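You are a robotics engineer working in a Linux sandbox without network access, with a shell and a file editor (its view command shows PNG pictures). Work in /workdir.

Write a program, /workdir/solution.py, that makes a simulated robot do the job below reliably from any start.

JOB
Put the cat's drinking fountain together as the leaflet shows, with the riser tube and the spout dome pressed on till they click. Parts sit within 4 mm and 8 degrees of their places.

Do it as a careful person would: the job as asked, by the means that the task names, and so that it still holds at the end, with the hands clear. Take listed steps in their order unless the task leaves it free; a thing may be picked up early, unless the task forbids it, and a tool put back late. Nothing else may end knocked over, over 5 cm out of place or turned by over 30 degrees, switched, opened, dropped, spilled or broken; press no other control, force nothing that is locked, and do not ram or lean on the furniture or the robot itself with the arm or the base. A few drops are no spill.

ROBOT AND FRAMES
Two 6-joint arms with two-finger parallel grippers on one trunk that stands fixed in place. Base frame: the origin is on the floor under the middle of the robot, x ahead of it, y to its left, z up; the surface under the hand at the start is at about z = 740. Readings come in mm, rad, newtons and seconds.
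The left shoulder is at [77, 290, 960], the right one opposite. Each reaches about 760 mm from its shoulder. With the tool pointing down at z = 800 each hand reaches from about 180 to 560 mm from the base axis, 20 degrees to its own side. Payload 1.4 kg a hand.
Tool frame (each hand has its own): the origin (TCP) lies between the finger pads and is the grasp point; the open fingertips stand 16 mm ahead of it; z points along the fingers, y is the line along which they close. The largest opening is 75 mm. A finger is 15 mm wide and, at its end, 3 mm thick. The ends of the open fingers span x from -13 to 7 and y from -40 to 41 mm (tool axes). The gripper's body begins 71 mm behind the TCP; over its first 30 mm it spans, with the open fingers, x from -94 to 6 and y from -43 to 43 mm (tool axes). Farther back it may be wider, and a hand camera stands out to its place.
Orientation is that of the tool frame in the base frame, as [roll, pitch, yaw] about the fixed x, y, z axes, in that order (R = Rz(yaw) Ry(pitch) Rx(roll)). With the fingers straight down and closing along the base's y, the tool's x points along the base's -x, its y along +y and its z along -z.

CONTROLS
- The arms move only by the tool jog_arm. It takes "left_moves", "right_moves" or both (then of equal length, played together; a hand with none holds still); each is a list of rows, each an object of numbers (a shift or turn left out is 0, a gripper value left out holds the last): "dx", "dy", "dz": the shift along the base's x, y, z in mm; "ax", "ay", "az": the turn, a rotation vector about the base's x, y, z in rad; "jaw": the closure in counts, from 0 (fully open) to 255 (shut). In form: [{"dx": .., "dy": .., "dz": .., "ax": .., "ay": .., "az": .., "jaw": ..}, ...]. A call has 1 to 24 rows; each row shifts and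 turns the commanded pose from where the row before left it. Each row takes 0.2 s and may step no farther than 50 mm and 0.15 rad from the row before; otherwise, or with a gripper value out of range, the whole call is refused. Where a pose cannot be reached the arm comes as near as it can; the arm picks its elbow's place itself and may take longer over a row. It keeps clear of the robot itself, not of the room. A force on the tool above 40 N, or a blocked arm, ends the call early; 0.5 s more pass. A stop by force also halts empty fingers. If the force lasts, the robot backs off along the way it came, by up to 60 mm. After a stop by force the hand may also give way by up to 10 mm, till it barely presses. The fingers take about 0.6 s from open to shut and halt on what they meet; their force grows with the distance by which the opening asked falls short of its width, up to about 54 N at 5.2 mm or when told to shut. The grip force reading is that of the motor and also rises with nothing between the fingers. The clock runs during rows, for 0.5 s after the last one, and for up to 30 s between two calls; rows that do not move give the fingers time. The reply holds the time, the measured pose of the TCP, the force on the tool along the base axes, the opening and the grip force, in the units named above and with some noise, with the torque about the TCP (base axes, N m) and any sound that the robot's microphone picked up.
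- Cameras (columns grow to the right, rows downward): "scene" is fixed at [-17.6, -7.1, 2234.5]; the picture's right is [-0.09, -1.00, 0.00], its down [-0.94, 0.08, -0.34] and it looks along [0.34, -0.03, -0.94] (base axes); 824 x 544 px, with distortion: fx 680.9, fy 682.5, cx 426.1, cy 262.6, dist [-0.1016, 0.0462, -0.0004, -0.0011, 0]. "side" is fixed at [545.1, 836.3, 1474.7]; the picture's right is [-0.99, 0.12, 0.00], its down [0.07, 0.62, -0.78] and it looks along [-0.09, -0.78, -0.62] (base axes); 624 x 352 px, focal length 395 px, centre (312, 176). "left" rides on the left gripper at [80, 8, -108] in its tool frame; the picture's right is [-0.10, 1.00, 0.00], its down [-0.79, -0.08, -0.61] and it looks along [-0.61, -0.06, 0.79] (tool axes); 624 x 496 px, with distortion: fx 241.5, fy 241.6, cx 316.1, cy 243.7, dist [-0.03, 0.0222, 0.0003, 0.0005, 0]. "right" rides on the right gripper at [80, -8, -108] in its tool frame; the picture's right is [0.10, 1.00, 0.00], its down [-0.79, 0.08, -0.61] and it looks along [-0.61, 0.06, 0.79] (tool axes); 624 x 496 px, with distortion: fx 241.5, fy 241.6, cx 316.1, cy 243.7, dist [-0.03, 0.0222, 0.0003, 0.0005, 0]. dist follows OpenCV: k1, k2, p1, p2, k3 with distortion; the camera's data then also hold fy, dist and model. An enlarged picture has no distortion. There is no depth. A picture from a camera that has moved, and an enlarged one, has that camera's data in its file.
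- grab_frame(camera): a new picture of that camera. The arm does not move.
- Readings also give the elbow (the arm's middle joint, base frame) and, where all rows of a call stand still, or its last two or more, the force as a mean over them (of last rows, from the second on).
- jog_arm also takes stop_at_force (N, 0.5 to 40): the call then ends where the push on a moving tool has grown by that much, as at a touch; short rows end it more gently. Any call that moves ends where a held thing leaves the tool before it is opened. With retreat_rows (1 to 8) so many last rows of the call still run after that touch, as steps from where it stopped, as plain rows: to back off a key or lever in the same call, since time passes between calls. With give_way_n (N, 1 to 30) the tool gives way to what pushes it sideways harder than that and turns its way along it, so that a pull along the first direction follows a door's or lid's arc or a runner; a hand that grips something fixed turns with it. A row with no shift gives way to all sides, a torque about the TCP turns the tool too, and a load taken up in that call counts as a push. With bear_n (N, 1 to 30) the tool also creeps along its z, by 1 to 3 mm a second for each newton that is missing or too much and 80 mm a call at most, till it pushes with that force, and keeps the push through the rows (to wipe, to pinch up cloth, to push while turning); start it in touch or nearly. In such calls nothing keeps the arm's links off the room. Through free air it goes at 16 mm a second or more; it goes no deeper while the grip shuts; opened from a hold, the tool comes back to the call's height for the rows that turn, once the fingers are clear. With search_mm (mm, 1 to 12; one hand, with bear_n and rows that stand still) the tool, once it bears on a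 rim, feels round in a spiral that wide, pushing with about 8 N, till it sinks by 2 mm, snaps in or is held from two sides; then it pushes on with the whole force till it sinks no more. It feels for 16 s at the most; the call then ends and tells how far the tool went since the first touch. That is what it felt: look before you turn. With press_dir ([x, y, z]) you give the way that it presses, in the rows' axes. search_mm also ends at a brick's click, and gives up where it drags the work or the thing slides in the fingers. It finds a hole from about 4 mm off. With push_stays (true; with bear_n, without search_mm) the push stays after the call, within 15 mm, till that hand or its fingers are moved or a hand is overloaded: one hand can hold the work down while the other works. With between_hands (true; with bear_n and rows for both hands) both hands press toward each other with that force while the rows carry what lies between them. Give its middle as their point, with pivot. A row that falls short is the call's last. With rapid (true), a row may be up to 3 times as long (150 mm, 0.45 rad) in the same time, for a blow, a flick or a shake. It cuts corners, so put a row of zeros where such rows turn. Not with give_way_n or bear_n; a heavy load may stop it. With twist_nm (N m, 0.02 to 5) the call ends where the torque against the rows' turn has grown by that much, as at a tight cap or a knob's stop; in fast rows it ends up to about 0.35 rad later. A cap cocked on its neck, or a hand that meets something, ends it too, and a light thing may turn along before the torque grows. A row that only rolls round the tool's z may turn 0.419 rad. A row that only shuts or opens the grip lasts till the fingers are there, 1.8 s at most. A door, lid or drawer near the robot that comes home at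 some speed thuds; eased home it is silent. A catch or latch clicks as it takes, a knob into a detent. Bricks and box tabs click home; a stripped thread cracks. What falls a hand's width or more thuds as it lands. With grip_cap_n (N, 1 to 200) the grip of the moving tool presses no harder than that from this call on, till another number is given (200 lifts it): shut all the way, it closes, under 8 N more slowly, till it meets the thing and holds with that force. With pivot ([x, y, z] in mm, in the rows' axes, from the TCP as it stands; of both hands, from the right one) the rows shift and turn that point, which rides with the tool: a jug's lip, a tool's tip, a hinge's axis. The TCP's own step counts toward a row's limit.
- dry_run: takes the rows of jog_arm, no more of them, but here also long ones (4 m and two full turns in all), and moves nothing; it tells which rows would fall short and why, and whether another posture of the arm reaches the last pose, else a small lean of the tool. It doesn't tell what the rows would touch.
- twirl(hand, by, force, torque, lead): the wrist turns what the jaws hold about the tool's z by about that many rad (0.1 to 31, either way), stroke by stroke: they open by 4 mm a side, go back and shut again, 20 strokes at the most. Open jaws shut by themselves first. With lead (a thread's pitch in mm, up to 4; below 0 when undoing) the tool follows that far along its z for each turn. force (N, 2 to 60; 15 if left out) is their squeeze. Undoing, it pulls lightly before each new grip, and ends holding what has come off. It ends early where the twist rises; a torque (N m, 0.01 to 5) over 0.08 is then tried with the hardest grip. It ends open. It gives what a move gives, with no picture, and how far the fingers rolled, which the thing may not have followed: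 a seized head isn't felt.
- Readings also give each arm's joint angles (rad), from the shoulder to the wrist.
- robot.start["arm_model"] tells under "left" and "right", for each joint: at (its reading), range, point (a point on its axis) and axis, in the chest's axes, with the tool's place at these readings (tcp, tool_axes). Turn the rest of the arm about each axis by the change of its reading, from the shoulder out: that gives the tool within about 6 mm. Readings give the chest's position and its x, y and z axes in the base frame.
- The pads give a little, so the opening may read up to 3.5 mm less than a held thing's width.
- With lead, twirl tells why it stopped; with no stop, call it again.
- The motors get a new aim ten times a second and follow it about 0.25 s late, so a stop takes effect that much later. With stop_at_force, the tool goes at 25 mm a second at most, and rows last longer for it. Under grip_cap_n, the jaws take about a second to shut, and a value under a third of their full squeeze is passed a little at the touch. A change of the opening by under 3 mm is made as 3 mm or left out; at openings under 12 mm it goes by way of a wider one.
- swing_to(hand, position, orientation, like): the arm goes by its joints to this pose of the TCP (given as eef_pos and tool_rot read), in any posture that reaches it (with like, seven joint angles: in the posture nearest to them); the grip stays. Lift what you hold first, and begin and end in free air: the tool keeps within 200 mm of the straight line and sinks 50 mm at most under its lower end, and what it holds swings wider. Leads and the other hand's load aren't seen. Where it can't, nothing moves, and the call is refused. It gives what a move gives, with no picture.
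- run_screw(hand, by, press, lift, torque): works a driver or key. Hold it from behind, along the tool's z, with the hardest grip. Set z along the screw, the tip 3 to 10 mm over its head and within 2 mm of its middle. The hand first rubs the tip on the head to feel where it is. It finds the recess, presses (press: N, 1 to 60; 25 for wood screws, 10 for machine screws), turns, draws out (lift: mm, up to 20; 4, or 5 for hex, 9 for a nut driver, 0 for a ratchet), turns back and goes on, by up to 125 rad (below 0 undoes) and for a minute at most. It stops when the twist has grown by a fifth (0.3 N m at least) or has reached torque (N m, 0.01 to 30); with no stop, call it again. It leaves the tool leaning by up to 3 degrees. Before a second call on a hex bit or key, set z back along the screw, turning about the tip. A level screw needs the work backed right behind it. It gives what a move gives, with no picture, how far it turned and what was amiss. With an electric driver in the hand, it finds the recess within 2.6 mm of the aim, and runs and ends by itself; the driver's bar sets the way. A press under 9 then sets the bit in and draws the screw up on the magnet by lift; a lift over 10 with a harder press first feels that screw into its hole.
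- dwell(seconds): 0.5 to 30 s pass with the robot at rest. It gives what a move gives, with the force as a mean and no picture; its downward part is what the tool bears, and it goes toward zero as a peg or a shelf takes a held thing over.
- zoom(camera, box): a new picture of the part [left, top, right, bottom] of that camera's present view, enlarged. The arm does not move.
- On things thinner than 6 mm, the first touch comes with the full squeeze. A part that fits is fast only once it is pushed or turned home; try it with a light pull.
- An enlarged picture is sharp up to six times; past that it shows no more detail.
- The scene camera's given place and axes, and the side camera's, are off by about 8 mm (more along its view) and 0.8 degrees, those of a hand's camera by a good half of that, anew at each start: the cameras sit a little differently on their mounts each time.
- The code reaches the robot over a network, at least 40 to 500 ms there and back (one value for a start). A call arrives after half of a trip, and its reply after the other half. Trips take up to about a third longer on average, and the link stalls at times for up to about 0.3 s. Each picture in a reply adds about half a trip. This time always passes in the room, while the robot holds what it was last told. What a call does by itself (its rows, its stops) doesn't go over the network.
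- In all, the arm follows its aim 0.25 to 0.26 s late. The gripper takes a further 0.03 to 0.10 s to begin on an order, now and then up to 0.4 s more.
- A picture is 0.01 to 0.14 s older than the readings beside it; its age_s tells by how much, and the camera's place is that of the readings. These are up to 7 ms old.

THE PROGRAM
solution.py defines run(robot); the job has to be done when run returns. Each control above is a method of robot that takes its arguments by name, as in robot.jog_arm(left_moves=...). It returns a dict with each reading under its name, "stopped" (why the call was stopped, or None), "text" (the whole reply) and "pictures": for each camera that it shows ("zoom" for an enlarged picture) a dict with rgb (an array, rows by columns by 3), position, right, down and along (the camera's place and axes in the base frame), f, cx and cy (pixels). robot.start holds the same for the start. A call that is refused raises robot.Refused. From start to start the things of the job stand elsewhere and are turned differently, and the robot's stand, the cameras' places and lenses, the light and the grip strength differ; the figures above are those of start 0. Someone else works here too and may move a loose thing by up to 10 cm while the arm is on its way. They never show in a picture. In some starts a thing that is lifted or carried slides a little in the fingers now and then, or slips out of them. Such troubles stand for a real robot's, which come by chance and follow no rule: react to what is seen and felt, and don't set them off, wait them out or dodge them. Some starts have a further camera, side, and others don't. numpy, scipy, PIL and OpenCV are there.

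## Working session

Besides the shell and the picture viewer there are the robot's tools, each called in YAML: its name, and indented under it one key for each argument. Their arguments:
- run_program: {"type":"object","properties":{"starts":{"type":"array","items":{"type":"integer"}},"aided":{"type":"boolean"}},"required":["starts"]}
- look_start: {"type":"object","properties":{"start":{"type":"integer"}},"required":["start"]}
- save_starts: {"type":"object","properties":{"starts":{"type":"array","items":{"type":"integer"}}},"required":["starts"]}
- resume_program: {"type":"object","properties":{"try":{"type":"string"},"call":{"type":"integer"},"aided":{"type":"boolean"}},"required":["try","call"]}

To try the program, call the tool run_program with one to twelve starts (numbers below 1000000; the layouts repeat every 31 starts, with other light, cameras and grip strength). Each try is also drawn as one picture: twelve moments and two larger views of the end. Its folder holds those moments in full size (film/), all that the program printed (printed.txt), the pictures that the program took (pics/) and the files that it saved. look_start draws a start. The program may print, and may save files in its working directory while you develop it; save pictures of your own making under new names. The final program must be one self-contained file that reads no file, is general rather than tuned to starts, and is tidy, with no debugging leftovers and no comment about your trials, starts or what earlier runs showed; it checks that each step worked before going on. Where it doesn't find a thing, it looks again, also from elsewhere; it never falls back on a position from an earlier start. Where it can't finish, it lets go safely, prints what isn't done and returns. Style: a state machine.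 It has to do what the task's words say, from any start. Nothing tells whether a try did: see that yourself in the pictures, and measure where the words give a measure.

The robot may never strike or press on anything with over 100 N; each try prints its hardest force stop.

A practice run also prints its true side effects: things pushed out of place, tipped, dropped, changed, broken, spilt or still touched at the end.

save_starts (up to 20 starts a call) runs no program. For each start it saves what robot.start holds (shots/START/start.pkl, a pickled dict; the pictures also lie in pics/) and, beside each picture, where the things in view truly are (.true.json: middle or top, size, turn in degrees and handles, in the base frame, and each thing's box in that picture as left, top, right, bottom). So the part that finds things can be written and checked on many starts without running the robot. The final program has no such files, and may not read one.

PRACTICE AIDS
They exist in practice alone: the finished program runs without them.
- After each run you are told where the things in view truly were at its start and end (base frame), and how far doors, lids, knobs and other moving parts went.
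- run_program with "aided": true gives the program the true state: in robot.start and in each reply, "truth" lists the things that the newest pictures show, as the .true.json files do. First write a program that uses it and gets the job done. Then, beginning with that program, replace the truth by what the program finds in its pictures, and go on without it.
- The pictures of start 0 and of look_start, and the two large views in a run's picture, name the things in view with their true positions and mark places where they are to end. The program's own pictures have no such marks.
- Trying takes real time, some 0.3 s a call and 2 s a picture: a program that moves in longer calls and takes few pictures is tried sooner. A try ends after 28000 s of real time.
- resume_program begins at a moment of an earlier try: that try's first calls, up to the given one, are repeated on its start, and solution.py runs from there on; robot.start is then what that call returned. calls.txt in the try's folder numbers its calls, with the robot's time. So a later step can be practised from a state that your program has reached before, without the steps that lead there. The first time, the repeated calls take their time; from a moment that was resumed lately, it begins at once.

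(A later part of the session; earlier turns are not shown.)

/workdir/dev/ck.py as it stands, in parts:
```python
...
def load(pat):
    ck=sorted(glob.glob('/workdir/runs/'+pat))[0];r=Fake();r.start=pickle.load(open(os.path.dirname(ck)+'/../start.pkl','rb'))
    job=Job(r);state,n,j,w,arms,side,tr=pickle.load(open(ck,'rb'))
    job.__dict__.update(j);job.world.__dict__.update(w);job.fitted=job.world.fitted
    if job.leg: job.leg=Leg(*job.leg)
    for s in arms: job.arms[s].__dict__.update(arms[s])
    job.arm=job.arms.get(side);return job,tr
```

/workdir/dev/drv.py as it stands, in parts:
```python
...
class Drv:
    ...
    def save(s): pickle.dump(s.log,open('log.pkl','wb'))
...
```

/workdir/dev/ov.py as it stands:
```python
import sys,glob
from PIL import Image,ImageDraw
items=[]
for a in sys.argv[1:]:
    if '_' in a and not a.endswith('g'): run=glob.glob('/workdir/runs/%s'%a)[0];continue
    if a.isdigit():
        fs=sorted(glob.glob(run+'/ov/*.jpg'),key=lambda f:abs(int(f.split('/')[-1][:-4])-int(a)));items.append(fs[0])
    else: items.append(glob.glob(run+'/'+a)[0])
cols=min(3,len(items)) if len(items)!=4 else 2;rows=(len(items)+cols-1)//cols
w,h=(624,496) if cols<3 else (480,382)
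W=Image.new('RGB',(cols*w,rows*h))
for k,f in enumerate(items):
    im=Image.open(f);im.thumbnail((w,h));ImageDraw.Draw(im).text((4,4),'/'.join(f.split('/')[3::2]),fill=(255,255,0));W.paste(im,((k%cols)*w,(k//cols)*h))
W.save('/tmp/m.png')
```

run_program:
  starts: [1,2,3,4,5,7,8,10,11,13,14,19]
  aided: true

```text
start 1: the program ran to its end; ended at 182 s after 108 calls; force stops 0; side effects: none; picture: runs/024_start1/film.png
truly, at the start (base frame, mm): fountain tank middle [556.0, 135.0, 782.0], turned -83.0 degrees; fountain pump middle [401.0, 134.0, 763.0], turned -84.0 degrees; foam block middle [485.0, -5.0, 755.0], turned -71.0 degrees; pump cover middle [578.0, -79.0, 760.0], turned -127.0 degrees; filter deck middle [492.0, 451.0, 752.0], turned 105.0 degrees; carbon filter middle [311.0, 465.0, 749.0], turned 156.0 degrees; drinking plate middle [578.0, -257.0, 754.0], turned -23.0 degrees; riser tube middle [389.0, -204.0, 790.0], turned -86.0 degrees; spout dome middle [350.0, -392.0, 757.0], turned 1.0 degrees; drying stand middle [392.0, -244.0, 753.0], turned -86.0 degrees
truly, at the end (base frame, mm): fountain tank middle [556.0, 135.0, 782.0], turned -83.0 degrees; fountain pump middle [401.0, 134.0, 763.0], turned -84.0 degrees; foam block middle [485.0, -5.0, 755.0], turned -71.0 degrees; pump cover middle [578.0, -79.0, 760.0], turned -127.0 degrees; filter deck middle [492.0, 451.0, 752.0], turned 105.0 degrees; carbon filter middle [311.0, 465.0, 749.0], turned 156.0 degrees; drinking plate middle [578.0, -257.0, 754.0], turned -23.0 degrees; riser tube middle [389.0, -204.0, 790.0], turned -86.0 degrees; spout dome middle [350.0, -392.0, 757.0], turned 1.0 degrees; drying stand middle [392.0, -244.0, 753.0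], turned -86.0 degrees; leaflet middle [782.0, 123.0, 873.0], turned -85.0 degrees
end 108 calls []

start 2: the program ran to its end; ended at 67 s after 45 calls; force stops 0; side effects: none; picture: runs/024_start2/film.png
truly, at the start (base frame, mm): fountain tank middle [476.0, 165.0, 782.0], turned 134.0 degrees; fountain pump middle [539.0, 318.0, 763.0], turned -91.0 degrees; foam block middle [448.0, -57.0, 755.0], turned 128.0 degrees; pump cover middle [666.0, 325.0, 760.0], turned 35.0 degrees; filter deck middle [564.0, 537.0, 752.0], turned -21.0 degrees; carbon filter middle [440.0, 381.0, 749.0], turned -33.0 degrees; drinking plate middle [606.0, -109.0, 754.0], turned 47.0 degrees; riser tube middle [377.0, -45.0, 790.0], turned -90.0 degrees; spout dome middle [559.0, -284.0, 757.0], turned -97.0 degrees; drying stand middle [377.0, -85.0, 753.0], turned -90.0 degrees
truly, at the end (base frame, mm): fountain tank middle [476.0, 165.0, 782.0], turned 134.0 degrees; fountain pump middle [539.0, 318.0, 763.0], turned -91.0 degrees; foam block middle [448.0, -57.0, 755.0], turned 128.0 degrees; pump cover middle [666.0, 325.0, 760.0], turned 35.0 degrees; filter deck middle [564.0, 537.0, 752.0], turned -21.0 degrees; carbon filter middle [440.0, 381.0, 749.0], turned -33.0 degrees; drinking plate middle [606.0, -109.0, 754.0], turned 47.0 degrees; riser tube middle [377.0, -45.0, 790.0], turned -90.0 degrees; spout dome middle [559.0, -284.0, 757.0], turned -97.0 degrees; leaflet middle [864.0, 258.0, 873.0], turned -90.0 degrees; drying stand middle [377.0, -85.0, 753.0], turned -90.0 degrees
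end 45 calls []

start 3: the program ran to its end; ended at 112 s after 77 calls; force stops 0; side effects: none; picture: runs/024_start3/film.png
truly, at the start (base frame, mm): fountain tank middle [473.0, 61.0, 782.0], turned 55.0 degrees; fountain pump middle [257.0, 218.0, 763.0], turned 101.0 degrees; foam block middle [239.0, 74.0, 755.0], turned -39.0 degrees; pump cover middle [390.0, 252.0, 760.0], turned 160.0 degrees; filter deck middle [463.0, 494.0, 752.0], turned -143.0 degrees; carbon filter middle [282.0, 459.0, 749.0], turned 44.0 degrees; drinking plate middle [479.0, -203.0, 754.0], turned -122.0 degrees; riser tube middle [310.0, -233.0, 790.0], turned -117.0 degrees; spout dome middle [267.0, -147.0, 757.0], turned 162.0 degrees; drying stand middle [292.0, -269.0, 753.0], turned -117.0 degrees; leaflet middle [726.0, -22.0, 873.0], turned -90.0 degrees
truly, at the end (base frame, mm): fountain tank middle [473.0, 61.0, 782.0], turned 55.0 degrees; fountain pump middle [257.0, 218.0, 763.0], turned 101.0 degrees; foam block middle [239.0, 74.0, 755.0], turned -39.0 degrees; pump cover middle [390.0, 252.0, 760.0], turned 160.0 degrees; filter deck middle [463.0, 494.0, 752.0], turned -143.0 degrees; carbon filter middle [282.0, 459.0, 749.0], turned 44.0 degrees; drinking plate middle [479.0, -203.0, 754.0], turned -122.0 degrees; riser tube middle [310.0, -233.0, 790.0], turned -117.0 degrees; spout dome middle [267.0, -147.0, 757.0], turned 162.0 degrees; drying stand middle [292.0, -269.0, 753.0], turned -117.0 degrees
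end 77 calls []

start 4: the program ran to its end; ended at 98 s after 50 calls; force stops 0; side effects: none; picture: runs/024_start4/film.png
truly, at the start (base frame, mm): fountain tank middle [469.0, 126.0, 782.0], turned -179.0 degrees; fountain pump middle [658.0, 232.0, 763.0], turned -137.0 degrees; foam block middle [614.0, 52.0, 755.0], turned 125.0 degrees; pump cover middle [541.0, 271.0, 760.0], turned -112.0 degrees; filter deck middle [472.0, 518.0, 752.0], turned 18.0 degrees; carbon filter middle [417.0, 277.0, 749.0], turned 65.0 degrees; drinking plate middle [671.0, -119.0, 754.0], turned 23.0 degrees; riser tube middle [431.0, -96.0, 790.0], turned -78.0 degrees; spout dome middle [499.0, -190.0, 760.0], turned -162.0 degrees; drying stand middle [440.0, -135.0, 753.0], turned -78.0 degrees
truly, at the end (base frame, mm): fountain tank middle [469.0, 126.0, 782.0], turned -179.0 degrees; fountain pump middle [658.0, 232.0, 763.0], turned -137.0 degrees; foam block middle [614.0, 52.0, 755.0], turned 125.0 degrees; pump cover middle [541.0, 271.0, 760.0], turned -112.0 degrees; filter deck middle [472.0, 518.0, 752.0], turned 18.0 degrees; carbon filter middle [417.0, 277.0, 749.0], turned 65.0 degrees; drinking plate middle [671.0, -119.0, 754.0], turned 23.0 degrees; riser tube middle [431.0, -96.0, 790.0], turned -78.0 degrees; spout dome middle [499.0, -190.0, 760.0], turned -162.0 degrees; leaflet middle [855.0, 245.0, 873.0], turned -84.0 degrees; drying stand middle [440.0, -135.0, 753.0], turned -78.0 degrees
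end 50 calls []

start 5: the program ran to its end; ended at 97 s after 73 calls; force stops 0; side effects: none; picture: runs/024_start5/film.png
truly, at the start (base frame, mm): fountain tank middle [592.0, 33.0, 782.0], turned 85.0 degrees; fountain pump middle [417.0, 499.0, 763.0], turned -24.0 degrees; foam block middle [580.0, 183.0, 755.0], turned -119.0 degrees; pump cover middle [420.0, 88.0, 760.0], turned -9.0 degrees; filter deck middle [520.0, 329.0, 752.0], turned -172.0 degrees; carbon filter middle [378.0, 393.0, 749.0], turned -73.0 degrees; drinking plate middle [722.0, -290.0, 754.0], turned -33.0 degrees; riser tube middle [456.0, -229.0, 790.0], turned -97.0 degrees; spout dome middle [425.0, -127.0, 757.0], turned 71.0 degrees; drying stand middle [451.0, -268.0, 753.0], turned -97.0 degrees
truly, at the end (base frame, mm): fountain tank middle [592.0, 33.0, 782.0], turned 85.0 degrees; fountain pump middle [417.0, 499.0, 763.0], turned -24.0 degrees; foam block middle [580.0, 183.0, 755.0], turned -119.0 degrees; pump cover middle [420.0, 88.0, 760.0], turned -9.0 degrees; filter deck middle [520.0, 329.0, 752.0], turned -172.0 degrees; carbon filter middle [378.0, 393.0, 749.0], turned -73.0 degrees; drinking plate middle [722.0, -290.0, 754.0], turned -33.0 degrees; riser tube middle [456.0, -229.0, 790.0], turned -97.0 degrees; spout dome middle [425.0, -127.0, 757.0], turned 71.0 degrees; drying stand middle [451.0, -268.0, 753.0], turned -97.0 degrees
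end 73 calls []

start 7: the program ran to its end; ended at 100 s after 61 calls; force stops 0; side effects: none; picture: runs/024_start7/film.png
truly, at the start (base frame, mm): fountain tank middle [516.0, 81.0, 782.0], turned -107.0 degrees; fountain pump middle [369.0, 82.0, 763.0], turned 84.0 degrees; foam block middle [517.0, -128.0, 755.0], turned 129.0 degrees; pump cover middle [336.0, 358.0, 760.0], turned -111.0 degrees; filter deck middle [501.0, 308.0, 752.0], turned 109.0 degrees; carbon filter middle [419.0, 467.0, 749.0], turned 19.0 degrees; drinking plate middle [681.0, -278.0, 754.0], turned 168.0 degrees; riser tube middle [375.0, -264.0, 790.0], turned -92.0 degrees; spout dome middle [415.0, -78.0, 757.0], turned -74.0 degrees; drying stand middle [373.0, -304.0, 753.0], turned -92.0 degrees
truly, at the end (base frame, mm): fountain tank middle [516.0, 81.0, 782.0], turned -107.0 degrees; fountain pump middle [369.0, 82.0, 763.0], turned 84.0 degrees; foam block middle [517.0, -128.0, 755.0], turned 129.0 degrees; pump cover middle [336.0, 358.0, 760.0], turned -111.0 degrees; filter deck middle [501.0, 308.0, 752.0], turned 109.0 degrees; carbon filter middle [419.0, 467.0, 749.0], turned 19.0 degrees; drinking plate middle [681.0, -278.0, 754.0], turned 168.0 degrees; riser tube middle [375.0, -264.0, 790.0], turned -92.0 degrees; spout dome middle [415.0, -78.0, 757.0], turned -74.0 degrees; drying stand middle [373.0, -304.0, 753.0], turned -92.0 degrees
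end 61 calls []

start 8: the program ran to its end; ended at 105 s after 67 calls; force stops 0; side effects: none; picture: runs/024_start8/film.png
truly, at the start (base frame, mm): fountain tank middle [424.0, -28.0, 782.0], turned -100.0 degrees; fountain pump middle [263.0, 392.0, 763.0], turned 23.0 degrees; foam block middle [417.0, -212.0, 755.0], turned -41.0 degrees; pump cover middle [466.0, 135.0, 760.0], turned 74.0 degrees; filter deck middle [439.0, 379.0, 752.0], turned 156.0 degrees; carbon filter middle [303.0, 206.0, 749.0], turned -129.0 degrees; drinking plate middle [500.0, -366.0, 754.0], turned 80.0 degrees; riser tube middle [305.0, -340.0, 790.0], turned -74.0 degrees; spout dome middle [285.0, -54.0, 757.0], turned 128.0 degrees; drying stand middle [316.0, -378.0, 753.0], turned -74.0 degrees
truly, at the end (base frame, mm): fountain tank middle [424.0, -28.0, 782.0], turned -100.0 degrees; fountain pump middle [263.0, 392.0, 763.0], turned 23.0 degrees; foam block middle [417.0, -212.0, 755.0], turned -41.0 degrees; pump cover middle [466.0, 135.0, 760.0], turned 74.0 degrees; filter deck middle [439.0, 379.0, 752.0], turned 156.0 degrees; carbon filter middle [303.0, 206.0, 749.0], turned -129.0 degrees; drinking plate middle [500.0, -366.0, 754.0], turned 80.0 degrees; riser tube middle [305.0, -340.0, 790.0], turned -74.0 degrees; spout dome middle [285.0, -54.0, 757.0], turned 128.0 degrees; drying stand middle [316.0, -378.0, 753.0], turned -74.0 degrees
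end 67 calls []

start 10: the program ran to its end; ended at 93 s after 48 calls; force stops 0; side effects: none; picture: runs/024_start10/film.png
truly, at the start (base frame, mm): fountain tank middle [485.0, 60.0, 782.0], turned 171.0 degrees; fountain pump middle [263.0, 177.0, 763.0], turned 112.0 degrees; foam block middle [353.0, 102.0, 755.0], turned 74.0 degrees; pump cover middle [526.0, 205.0, 760.0], turned -63.0 degrees; filter deck middle [345.0, 473.0, 752.0], turned 2.0 degrees; carbon filter middle [544.0, 409.0, 749.0], turned 75.0 degrees; drinking plate middle [578.0, -227.0, 754.0], turned 173.0 degrees; riser tube middle [347.0, -121.0, 790.0], turned -122.0 degrees; spout dome middle [374.0, -330.0, 757.0], turned -150.0 degrees; drying stand middle [326.0, -155.0, 753.0], turned -122.0 degrees
truly, at the end (base frame, mm): fountain tank middle [485.0, 60.0, 782.0], turned 171.0 degrees; fountain pump middle [263.0, 177.0, 763.0], turned 112.0 degrees; foam block middle [353.0, 102.0, 755.0], turned 74.0 degrees; pump cover middle [526.0, 205.0, 760.0], turned -63.0 degrees; filter deck middle [345.0, 473.0, 752.0], turned 2.0 degrees; carbon filter middle [544.0, 409.0, 749.0], turned 75.0 degrees; drinking plate middle [578.0, -227.0, 754.0], turned 173.0 degrees; riser tube middle [347.0, -121.0, 790.0], turned -122.0 degrees; spout dome middle [374.0, -330.0, 757.0], turned -150.0 degrees; drying stand middle [326.0, -155.0, 753.0], turned -122.0 degrees
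end 48 calls []

start 11: the program ran to its end; ended at 155 s after 93 calls; force stops 0; side effects: none; picture: runs/024_start11/film.png
truly, at the start (base frame, mm): fountain tank middle [480.0, -133.0, 782.0], turned 9.0 degrees; fountain pump middle [468.0, 0.0, 763.0], turned -155.0 degrees; foam block middle [335.0, 5.0, 755.0], turned 31.0 degrees; pump cover middle [466.0, 175.0, 760.0], turned 1.0 degrees; filter deck middle [511.0, 372.0, 752.0], turned -55.0 degrees; carbon filter middle [298.0, 254.0, 749.0], turned 131.0 degrees; drinking plate middle [530.0, -381.0, 754.0], turned 135.0 degrees; riser tube middle [288.0, -348.0, 790.0], turned -60.0 degrees; spout dome middle [315.0, -253.0, 757.0], turned -172.0 degrees; drying stand middle [308.0, -383.0, 753.0], turned -60.0 degrees
truly, at the end (base frame, mm): fountain tank middle [480.0, -133.0, 782.0], turned 9.0 degrees; fountain pump middle [468.0, 0.0, 763.0], turned -155.0 degrees; foam block middle [335.0, 5.0, 755.0], turned 31.0 degrees; pump cover middle [466.0, 175.0, 760.0], turned 1.0 degrees; filter deck middle [511.0, 372.0, 752.0], turned -55.0 degrees; carbon filter middle [298.0, 254.0, 749.0], turned 131.0 degrees; drinking plate middle [530.0, -381.0, 754.0], turned 135.0 degrees; riser tube middle [288.0, -348.0, 790.0], turned -60.0 degrees; spout dome middle [315.0, -253.0, 757.0], turned -172.0 degrees; drying stand middle [308.0, -383.0, 753.0], turned -60.0 degrees; leaflet middle [724.0, 39.0, 873.0], turned -90.0 degrees
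end 93 calls []

start 13: the program ran to its end; ended at 171 s after 117 calls; force stops 0; side effects: none; picture: runs/024_start13/film.png
truly, at the start (base frame, mm): fountain tank middle [521.0, -35.0, 782.0], turned 11.0 degrees; fountain pump middle [349.0, 131.0, 763.0], turned 89.0 degrees; foam block middle [443.0, -165.0, 755.0], turned 89.0 degrees; pump cover middle [642.0, 207.0, 760.0], turned -121.0 degrees; filter deck middle [449.0, 291.0, 752.0], turned -3.0 degrees; carbon filter middle [364.0, -129.0, 749.0], turned -108.0 degrees; drinking plate middle [542.0, -331.0, 754.0], turned 5.0 degrees; riser tube middle [369.0, -296.0, 790.0], turned -96.0 degrees; spout dome middle [477.0, -457.0, 757.0], turned -89.0 degrees; drying stand middle [365.0, -336.0, 753.0], turned -96.0 degrees
truly, at the end (base frame, mm): fountain tank middle [521.0, -35.0, 782.0], turned 11.0 degrees; fountain pump middle [349.0, 131.0, 763.0], turned 89.0 degrees; foam block middle [443.0, -165.0, 755.0], turned 89.0 degrees; pump cover middle [642.0, 207.0, 760.0], turned -121.0 degrees; filter deck middle [449.0, 291.0, 752.0], turned -3.0 degrees; carbon filter middle [364.0, -129.0, 749.0], turned -108.0 degrees; drinking plate middle [542.0, -331.0, 754.0], turned 5.0 degrees; riser tube middle [369.0, -296.0, 790.0], turned -96.0 degrees; spout dome middle [477.0, -457.0, 757.0], turned -89.0 degrees; drying stand middle [365.0, -336.0, 753.0], turned -96.0 degrees; leaflet middle [826.0, -67.0, 873.0], turned -94.0 degrees
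end 117 calls []

start 14: the program ran to its end; ended at 85 s after 54 calls; force stops 0; side effects: none; picture: runs/024_start14/film.png
truly, at the start (base frame, mm): fountain tank middle [483.0, 32.0, 782.0], turned 60.0 degrees; fountain pump middle [322.0, 33.0, 763.0], turned 7.0 degrees; foam block middle [334.0, -119.0, 755.0], turned 95.0 degrees; pump cover middle [333.0, 239.0, 760.0], turned -158.0 degrees; filter deck middle [655.0, 321.0, 752.0], turned 128.0 degrees; carbon filter middle [464.0, 235.0, 749.0], turned 50.0 degrees; drinking plate middle [601.0, -401.0, 754.0], turned 164.0 degrees; riser tube middle [396.0, -301.0, 790.0], turned -121.0 degrees; spout dome middle [434.0, -137.0, 757.0], turned 49.0 degrees; drying stand middle [376.0, -336.0, 753.0], turned -121.0 degrees
truly, at the end (base frame, mm): fountain tank middle [483.0, 32.0, 782.0], turned 60.0 degrees; fountain pump middle [322.0, 33.0, 763.0], turned 7.0 degrees; foam block middle [334.0, -119.0, 755.0], turned 95.0 degrees; pump cover middle [333.0, 239.0, 760.0], turned -158.0 degrees; filter deck middle [655.0, 321.0, 752.0], turned 128.0 degrees; carbon filter middle [464.0, 235.0, 749.0], turned 50.0 degrees; drinking plate middle [601.0, -401.0, 754.0], turned 164.0 degrees; riser tube middle [396.0, -301.0, 790.0], turned -121.0 degrees; spout dome middle [434.0, -137.0, 757.0], turned 49.0 degrees; drying stand middle [376.0, -336.0, 753.0], turned -121.0 degrees
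end 54 calls []

start 19: the program ran to its end; ended at 183 s after 95 calls; force stops 0; side effects: none; picture: runs/024_start19/film.png
truly, at the start (base frame, mm): fountain tank middle [459.0, 16.0, 782.0], turned 4.0 degrees; fountain pump middle [321.0, 228.0, 763.0], turned -158.0 degrees; foam block middle [388.0, 145.0, 755.0], turned -98.0 degrees; pump cover middle [279.0, -20.0, 760.0], turned -93.0 degrees; filter deck middle [516.0, 202.0, 752.0], turned 171.0 degrees; carbon filter middle [369.0, 453.0, 749.0], turned -77.0 degrees; drinking plate middle [490.0, -230.0, 754.0], turned -19.0 degrees; riser tube middle [305.0, -225.0, 790.0], turned -127.0 degrees; spout dome middle [265.0, -313.0, 765.0], turned -107.0 degrees; drying stand middle [281.0, -257.0, 753.0], turned -127.0 degrees
truly, at the end (base frame, mm): fountain tank middle [459.0, 16.0, 782.0], turned 4.0 degrees; fountain pump middle [321.0, 228.0, 763.0], turned -158.0 degrees; foam block middle [388.0, 145.0, 755.0], turned -98.0 degrees; pump cover middle [279.0, -20.0, 760.0], turned -93.0 degrees; filter deck middle [516.0, 202.0, 752.0], turned 171.0 degrees; carbon filter middle [369.0, 453.0, 749.0], turned -77.0 degrees; drinking plate middle [490.0, -230.0, 754.0], turned -19.0 degrees; riser tube middle [305.0, -225.0, 790.0], turned -127.0 degrees; spout dome middle [265.0, -313.0, 765.0], turned -107.0 degrees; drying stand middle [281.0, -257.0, 753.0], turned -127.0 degrees
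end 95 calls []
```

```bash
cd /workdir; cat > dev/know.py <<'E'
import sys,glob,re,numpy as np
SY={'foam':2,'filter':2,'riser':0,'dome':0,'stand':2}
for d in sorted(glob.glob('/workdir/runs/%s*'%sys.argv[1]),key=lambda d:int(d.split('start')[-1])):
    L=open(d+'/log.txt').read();out=[];seen=set()
    for m in re.finditer(r'KNOW (\w+) true c=\[(.*?)\] yaw=(\S+) tilt=(\S+) z=\[(.*?),.*est \[(.*?)\] yaw (\S+) lean (\S+) *(.*)',L):
        k=m[1]
        if k in seen: continue
        seen.add(k);c=np.array(eval(m[2]));e=np.array(list(map(float,m[6].split())));sy=SY.get(k,1)
        dy=((float(m[7])-float(m[3]))+180/sy)%(360/sy)-180/sy if sy else 0;dd=np.hypot(*(c-e)[:2])
        out.append('%s %.0f'%(k[:4],dd)+(' YAW%.0f'%dy if abs(dy)>4 else '')+('?' if m[9].strip() else '')+(' lean%s'%m[8] if float(m[8])>3 and k!='leaflet' else ''))
    miss=[k for k in 'tank pump foam cover riser deck filter plate dome stand leaflet'.split() if 'KNOW '+k not in L]
    print(d.split('/')[-1],' '.join(out),'MISS',miss,'ident',L.count('IDENT'),'setb',L.count('setback'),'surveys',L.count(' survey '),re.findall(r'real=(\d+)',L)[-1])
E
python dev/know.py 024; grep -E 'IDENT|^==|VOTE|see' runs/024_start1/log.txt | cut -c1-150 | head -120
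```

```text
024_start1 tank 7 pump 7 foam 7 cove 7 rise 7 deck 6 filt 6 plat 7 dome 7 stan 7? MISS ['leaflet'] ident 49 setb 0 surveys 1 368
024_start2 tank 6 pump 5 foam 5 cove 5 rise 6 deck 5 filt 6 plat 5 dome 5 stan 6? leaf 5 MISS [] ident 16 setb 0 surveys 1 207
024_start3 tank 6 pump 6 foam 5 cove 6 rise 7 deck 5 filt 5 plat 9 dome 7 stan 7? leaf 7 MISS [] ident 42 setb 0 surveys 1 314
024_start4 tank 0 pump 2? foam 2 cove 2 rise 2 deck 4 filt 2 plat 4 dome 10 lean54.2 stan 3? leaf 5 MISS [] ident 18 setb 0 surveys 1 228
024_start5 tank 3 pump 4 foam 2 cove 5 rise 5 deck 3 filt 4 plat 5 dome 5 stan 6? leaf 6 MISS [] ident 31 setb 0 surveys 1 244
024_start7 tank 4 pump 5 foam 3 cove 6 rise 4 deck 5 filt 6 plat 2 dome 4 stan 3? leaf 3 MISS [] ident 23 setb 0 surveys 1 237
024_start8 tank 1 pump 2 foam 2 cove 1 rise 3 deck 2 filt 1 plat 3 dome 1 stan 3? leaf 6 MISS [] ident 25 setb 0 surveys 1 266
024_start10 tank 8 pump 9 foam 8 cove 8 rise 8 deck 10 filt 9 plat 7 dome 7 stan 7? leaf 6 MISS [] ident 19 setb 0 surveys 1 215
024_start11 tank 3 pump 3 foam 4 cove 4 rise 3 deck 6 filt 5 plat 2 dome 3 stan 4? leaf 514 MISS [] ident 45 setb 0 surveys 1 315
024_start13 tank 5 pump 5 foam 4 cove 5 rise 5 deck 5 filt 4 plat 5 dome 5 stan 5? MISS ['leaflet'] ident 57 setb 0 surveys 1 376
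024_start14 tank 3 pump 2 foam 2 cove 4? rise 1 deck 5 filt 4 plat 2 dome 2 stan 2? leaf 6 MISS [] ident 21 setb 0 surveys 1 239
024_start19 tank 3 pump 3 foam 3 cove 2 rise 2 deck 4 filt 3 plat 3 dome 3 stan 2? leaf 464 YAW5 MISS [] ident 39 setb 0 surveys 1 345
== #0 t=0 real=0 prepare tank 
== #8 t=7 real=15 survey tank 
  #12 IDENT scene cover spot [560. -72. 760.] worth 0.78 [572. -77. 740.] yaw -128 lean 0 4.3s
  VOTE cover [0.76 0.33 0.65 0.33] sh 1.00
  #12 see scene cover m=0.76 sh=1.00 d=[ 1.0 -0.7  0.9 -0.3  0.2  0.3] sd=[35.2 35.3 10.4  0.9  0.9 10.0] 3.2s
  #13 IDENT scene foam spot [476.   8. 755.] worth 0.72 [481.   1. 740.] yaw 109 lean 0 4.0s
  VOTE foam [0.73 0.26] sh 1.00
  #13 see scene foam m=0.73 sh=1.00 d=[-0.1 -0.0 -0.6  0.1 -0.1  0.1] sd=[32.1 32.2  2.1  0.5  0.5 10.0] 1.6s
  #14 IDENT scene dome spot [ 344. -388.  757.] worth 0.84 [ 345. -387.  742.] yaw -0 lean 0 3.7s
  #14 see scene dome m=0.84 sh=1.00 d=[-0.3 -0.2 -0.6 -0.0  0.1 -0.0] sd=[32.1 32.1  4.9  0.6  0.6  0.8] 0.2s
  #15 IDENT scene riser spot [ 376. -204.  782.] worth 0.64 [ 383. -200.  746.] yaw -0 lean 0 0.3s
  #15 see scene riser m=0.64 sh=1.00 d=[-0.0  0.0  0.1 -0.0  0.2  0.0] sd=[31.5 31.7  4.4  0.6  0.6  0.7] 0.2s
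  #16 IDENT scene tank spot [ 164. -424.  782.] worth 0.15 [ 144. -424.  740.] yaw -90 lean 0 6.6s
  #17 IDENT scene tank spot [568. 136. 782.] worth 0.79 [551. 140. 740.] yaw -83 lean 0 6.1s
  VOTE tank [0.79 0.28 0.68 0.28] sh 1.00
  #17 see scene tank m=0.79 sh=1.00 d=[ 0.6 -0.3  2.7  0.1 -0.1 -0.0] sd=[31.4 31.3  1.9  0.4  0.4 10.0] 4.5s
  #18 IDENT scene leaflet spot [ 644. -232.  873.] worth 0.06 [ 657. -173.  740.] yaw -90 lean 0 4.2s
  #19 IDENT scene leaflet spot [952. 428. 873.] worth 0.13 [1001.  407.  740.] yaw -109 lean 0 2.5s
  #20 IDENT scene leaflet spot [644. 632. 873.] worth 0.06 [635. 577. 740.] yaw -125 lean 0 4.1s
  #21 IDENT scene deck spot [484. 460. 752.] worth 0.86 [489. 454. 740.] yaw 104 lean 0 6.3s
  VOTE deck [0.86 0.34 0.63 0.34] sh 1.00
  #21 see scene deck m=0.86 sh=1.00 d=[-0.1  0.1 -0.4 -0.0  0.0  0.0] sd=[31.8 31.2  1.6  0.4  0.4 10.0] 5.8s
  #22 IDENT scene plate spot [ 568. -252.  750.] worth 0.90 [ 574. -254.  740.] yaw -23 lean 0 5.6s
  VOTE plate [0.9  0.26 0.58 0.26] sh 1.00
  #22 see scene plate m=0.90 sh=1.00 d=[ 0.1  0.1  0.5 -0.1 -0.0 -0.0] sd=[31.2 31.0  1.3  0.3  0.4 10.0] 4.1s
  #23 IDENT scene filter spot [ 396. -284.  749.] worth 0.34 [ 391. -257.  740.] yaw 94 lean 0 4.4s
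  #24 IDENT scene filter spot [388. 140. 749.] worth 0.12 [419. 142. 740.] yaw 5 lean 0 3.4s
  #25 IDENT scene filter spot [292. 480. 749.] worth 0.88 [308. 469. 740.] yaw 156 lean 0 2.5s
  VOTE filter [0.88 0.25] sh 1.00
  #25 see scene filter m=0.88 sh=1.00 d=[-0.3  0.3 -0.9  0.2 -0.2 -0.1] sd=[31.6 31.2  1.2  0.3  0.3 10.0] 1.8s
  #26 IDENT scene stand spot [ 388. -252.  749.] worth 0.72 [ 387. -240.  740.] yaw 94 lean 0 2.8s
  VOTE stand [0.69 0.2  0.67 0.22] sh 0.89
  #26 see scene stand m=0.69 sh=0.89 d=[-0.3 -0.2 -1.1  0.2 -0.4 -0.0] sd=[31.1 31.0  1.0  0.3  0.3 10.0] 2.3s
  #27 IDENT scene pump spot [396. 140. 763.] worth 0.63 [395. 138. 740.] yaw -84 lean 0 3.9s
  #28 IDENT scene pump spot [208. -52. 763.] worth 0.16 [205. -37. 740.] yaw -84 lean 0 2.9s
  #29 IDENT scene pump spot [ 664. -604.  763.] worth 0.25 [ 662. -617.  740.] yaw 90 lean 0 2.8s
  #30 IDENT scene pump spot [956. 476. 763.] worth 0.12 [947. 481. 740.] yaw -102 lean 0 2.6s
  VOTE pump [0.63 0.19 0.31 0.23] sh 1.00
  #30 see scene pump m=0.63 sh=1.00 d=[ 0.0 -0.1 -0.0 -0.1 -0.0  0.0] sd=[30.9 30.9  0.8  0.3  0.3 10.0] 2.4s
  #34 IDENT scene leaflet spot [956. 432. 873.] worth 0.16 [999. 408. 740.] yaw -109 lean 0 1.0s
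  #35 IDENT scene leaflet spot [ 644. -528.  873.] worth 0.10 [ 653. -519.  740.] yaw -91 lean 0 2.3s
  #36 IDENT scene leaflet spot [644. 632. 873.] worth 0.07 [637. 566. 740.] yaw -124 lean 0 1.2s
  #40 IDENT right leaflet spot [956. 504. 873.] worth 0.01 [1156.  611.  740.] yaw -115 lean 0 1.2s
  #41 IDENT right leaflet spot [ 652. -332.  873.] worth 0.00 [ 615. -256.  740.] yaw -91 lean 0 1.0s
  #42 IDENT right leaflet spot [ 680. -148.  873.] worth 0.34 [1040. -308.  740.] yaw -101 lean 0 0.5s
  #43 IDENT right leaflet spot [736. 232. 873.] worth 0.07 [779. 256. 740.] yaw -96 lean 0 0.6s
  #46 IDENT right leaflet spot [ 672. -336.  873.] worth 0.30 [1060. -399.  740.] yaw -92 lean 0 0.4s
  #50 IDENT left leaflet spot [672. 324. 873.] worth 0.04 [863. 361. 740.] yaw -91 lean 0 0.4s
  #51 IDENT left leaflet spot [672. 328. 873.] worth 0.03 [867. 381. 740.] yaw -92 lean 0 0.4s
  #54 IDENT left leaflet spot [680.  24. 873.] worth 0.01 [582. 122. 740.] yaw -55 lean 0 1.3s
  #55 IDENT left leaflet spot [ 956. -128.  873.] worth 0.01 [1101. -224.  740.] yaw -84 lean 0 0.6s
  #59 IDENT right leaflet spot [708. -24. 873.] worth 0.03 [861. 105. 740.] yaw -85 lean 0 0.4s
  #60 IDENT right leaflet spot [956. 108. 873.] worth 0.02 [1138.  220.  740.] yaw -87 lean 0 0.4s
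  #63 IDENT right leaflet spot [ 644. -316.  873.] worth 0.42 [ 955. -358.  740.] yaw -80 lean 0 0.3s
  #64 IDENT right leaflet spot [708. 424. 873.] worth 0.02 [954. 705. 740.] yaw -92 lean 0 0.4s
  #65 IDENT right leaflet spot [876.  40. 873.] worth 0.25 [882. 114. 740.] yaw -87 lean 0 0.8s
  #66 IDENT right leaflet spot [732. -36. 873.] worth 0.01 [5339. 3133.  740.] yaw -102 lean 0 0.4s
  #70 IDENT left leaflet spot [956. 484. 873.] worth 0.00 [1203.  668.  740.] yaw -83 lean 0 0.4s
  #71 IDENT left leaflet spot [ 644. -336.  873.] worth 0.02 [ 678. -289.  740.] yaw -126 lean 0 0.4s
  #72 IDENT left leaflet spot [ 736. -512.  873.] worth 0.00 [ 1324. -1366.   740.] yaw -111 lean 0 0.6s
  #73 IDENT left leaflet spot [648. 104. 873.] worth 0.05 [586.  69. 740.] yaw -61 lean 0 0.6s
  #76 IDENT left leaflet spot [700. 412. 873.] worth 0.25 [1059.  376.  740.] yaw -80 lean 0 0.4s
  #77 IDENT left leaflet spot [644. 708. 873.] worth 0.01 [581. 601. 740.] yaw -83 lean 0 0.4s
  #78 IDENT left leaflet spot [688.  92. 873.] worth 0.04 [1069. -137.  740.] yaw -100 lean 0 0.6s
  #79 IDENT left leaflet spot [956. 496. 873.] worth 0.00 [1465.  565.  740.] yaw -85 lean 0 0.5s
  #83 IDENT right leaflet spot [ 644. -384.  873.] worth 0.38 [1100. -307.  740.] yaw -101 lean 0 0.5s
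  #84 IDENT right leaflet spot [956.  84. 873.] worth 0.02 [682. -89. 740.] yaw -86 lean 0 0.4s
  #85 IDENT right leaflet spot [ 956. -424.  873.] worth 0.00 [1659. -664.  740.] yaw -111 lean 0 0.5s
  #86 IDENT right leaflet spot [784.   0. 873.] worth 0.05 [1116.  388.  740.] yaw -101 lean 0 0.5s
== #86 t=137 real=317 inspect tank 
  VOTE tank [0.79 0.41 0.69 0.45] sh 0.99
  #89 see left tank m=0.79 sh=0.99 d=[13.2 -8.3  5.3 -0.8 -1.7  1.8] sd=[20.0 21.8 12.4  4.4  4.4  4.4] 0.9s
  #90 see left pump m=0.55 sh=0.22 d=[-0.1 -0.1  0.0  0.0  0.1 -0.6] sd=[0.4 0.6 1.0 0.3 0.4 0.5] 0.2s
  #91 see left foam m=0.59 sh=1.00 d=[-0.3  0.1 -0.4  0.1 -0.3  0.0] sd=[0.7 0.4 1.0 0.4 0.3 0.5] 0.1s
== #91 t=148 real=330 inspect tank 
  #93 see left deck m=0.78 sh=1.00 d=[ 0.1  5.6  2.3 -0.0 -0.4  0.4] sd=[7.7 8.0 5.6 1.5 1.5 1.5] 0.3s
  #94 see left filter m=0.91 sh=0.31 d=[ 0.3 -0.2  0.2  0.0  0.1  0.1] sd=[0.5 0.8 1.1 0.4 0.3 0.3] 0.1s
== #94 t=154 real=337 inspect tank 
  #97 see right plate m=0.82 sh=1.00 d=[12.5  4.2  7.9  2.1 -2.1 -0.8] sd=[18.9 22.1 14.7  4.7  4.7  4.7] 0.2s
  VOTE cover [0.64 0.04 0.55 0.04] sh 1.00
  #99 see right cover m=0.64 sh=1.00 d=[ 0.1  0.1 -0.8 -0.2  0.2 -0.0] sd=[0.8 0.3 1.2 0.3 0.4 0.3] 0.2s
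== #99 t=163 real=347 inspect tank 
  VOTE stand [0.56 0.   0.61 0.  ] sh 0.90
  #101 see right stand m=0.56 sh=0.90 d=[-0.7  1.6 -3.2  0.1 -0.0 -0.2] sd=[3.8 4.9 3.0 0.9 0.9 0.9] 1.0s
  #102 see right riser m=0.74 sh=0.93 d=[ 1.1  0.7  2.2 -0.0 -0.3 -0.1] sd=[1.3 0.8 3.7 0.5 0.5 0.6] 0.1s
  #103 see right dome m=0.73 sh=1.00 d=[-0.7 -0.2  0.0 -0.3  0.2 -0.1] sd=[1.3 1.0 2.8 0.5 0.5 0.6] 0.1s
== #103 t=168 real=356 inspect tank 
  #106 see left filter m=0.74 sh=1.00 d=[ 1.1  1.3 -1.0  0.5  0.1 -0.5] sd=[6.7 7.4 5.4 1.5 1.5 1.5] 0.2s
== #106 t=176 real=363 inspect tank 
  #108 see left pump m=0.79 sh=1.00 d=[-4.4 -5.6 -2.1 -0.2  1.0  1.0] sd=[7.7 8.1 4.9 1.6 1.6 1.6] 0.3s
== #108 t=182 real=368 inspect tank 
== #108 t=182 real=368 choose tank true c=[556.0, 135.0, 782.0] yaw=-83.0 tilt=0 z=[740.0, 825.0] | est [549.1 136.1 740.3] yaw -83.2 lean 0.1
== end #108 t=182 real=368 []
```

```bash
cd /workdir; ls runs/024_start1/pics | head -60 | tr '\n' ' '; python dev/ov.py 024_start1 pics/011_zoom.png pics/039*zoom.png pics/045*zoom.png ov/id043_leaflet.jpeg ov/id065_leaflet.jpeg pics/000_left.png 2>&1 | tail -1
```

```text
000_left.json 000_left.png 000_right.json 000_right.png 000_scene.json 000_scene.png 000_side.json 000_side.png 002_zoom.json 002_zoom.png 004_zoom.json 004_zoom.png 007_zoom.json 007_zoom.png 009_zoom.json 009_zoom.png 013_zoom.json 013_zoom.png 014_zoom.json 014_zoom.png 015_zoom.json 015_zoom.png 017_zoom.json 017_zoom.png 018_zoom.json 018_zoom.png 019_zoom.json 019_zoom.png 020_zoom.json 020_zoom.png 022_zoom.json 022_zoom.png 023_zoom.json 023_zoom.png 024_zoom.json 024_zoom.png 026_zoom.json 026_zoom.png 027_zoom.json 027_zoom.png 028_zoom.json 028_zoom.png 030_zoom.json 030_zoom.png 031_zoom.json 031_zoom.png 032_zoom.json 032_zoom.png 033_zoom.json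 033_zoom.png 035_zoom.json 035_zoom.png 036_zoom.json 036_zoom.png 037_zoom.json 037_zoom.png 041_zoom.json 041_zoom.png 042_zoom.json 042_zoom.png IndexError: list index out of range
```

```bash
cd /workdir; ls runs/024_start1/pics | grep png | tail -50 | tr '\n' ' '; python - <<'E'
import glob,json
from PIL import Image,ImageDraw
out=[]
for f in sorted(glob.glob('/workdir/runs/024_start1/pics/*zoom.json')):
    j=json.load(open(f))
    if j['f']<300 or (j['f']<900 and j['position'][2]>2000): out.append(f[:-5]+'.png')
print(out)
out=out[:1]+out[2:10]
W=Image.new('RGB',(1500,1200))
for k,f in enumerate(out):
    im=Image.open(f);im.thumbnail((500,400));ImageDraw.Draw(im).text((4,4),f[-12:],fill=(255,255,0));W.paste(im,(k%3*500,k//3*400))
W.save('/tmp/m.png')
E
```

```text
045_zoom.png 049_zoom.png 050_zoom.png 051_zoom.png 053_zoom.png 054_zoom.png 057_zoom.png 058_zoom.png 062_zoom.png 063_zoom.png 064_zoom.png 067_zoom.png 068_zoom.png 069_zoom.png 074_zoom.png 075_zoom.png 076_zoom.png 078_zoom.png 079_zoom.png 081_zoom.png 082_zoom.png 083_zoom.png 087_zoom.png 088_zoom.png 089_zoom.png 090_zoom.png 092_zoom.png 094_zoom.png 095_zoom.png 096_zoom.png 097_zoom.png 099_zoom.png 103_zoom.png 104_zoom.png 105_zoom.png 106_zoom.png 107_zoom.png 111_zoom.png 112_zoom.png 113_zoom.png 116_zoom.png 117_zoom.png 121_zoom.png 122_zoom.png 123_zoom.png 125_zoom.png 126_zoom.png 127_zoom.png 131_zoom.png 133_zoom.png ['/workdir/runs/024_start1/pics/049_zoom.png', '/workdir/runs/024_start1/pics/057_zoom.png', '/workdir/runs/024_start1/pics/062_zoom.png', '/workdir/runs/024_start1/pics/067_zoom.png', '/workdir/runs/024_start1/pics/074_zoom.png', '/workdir/runs/024_start1/pics/078_zoom.png', '/workdir/runs/024_start1/pics/079_zoom.png', '/workdir/runs/024_start1/pics/087_zoom.png',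 '/workdir/runs/024_start1/pics/092_zoom.png', '/workdir/runs/024_start1/pics/094_zoom.png', '/workdir/runs/024_start1/pics/095_zoom.png', '/workdir/runs/024_start1/pics/103_zoom.png', '/workdir/runs/024_start1/pics/104_zoom.png']
```

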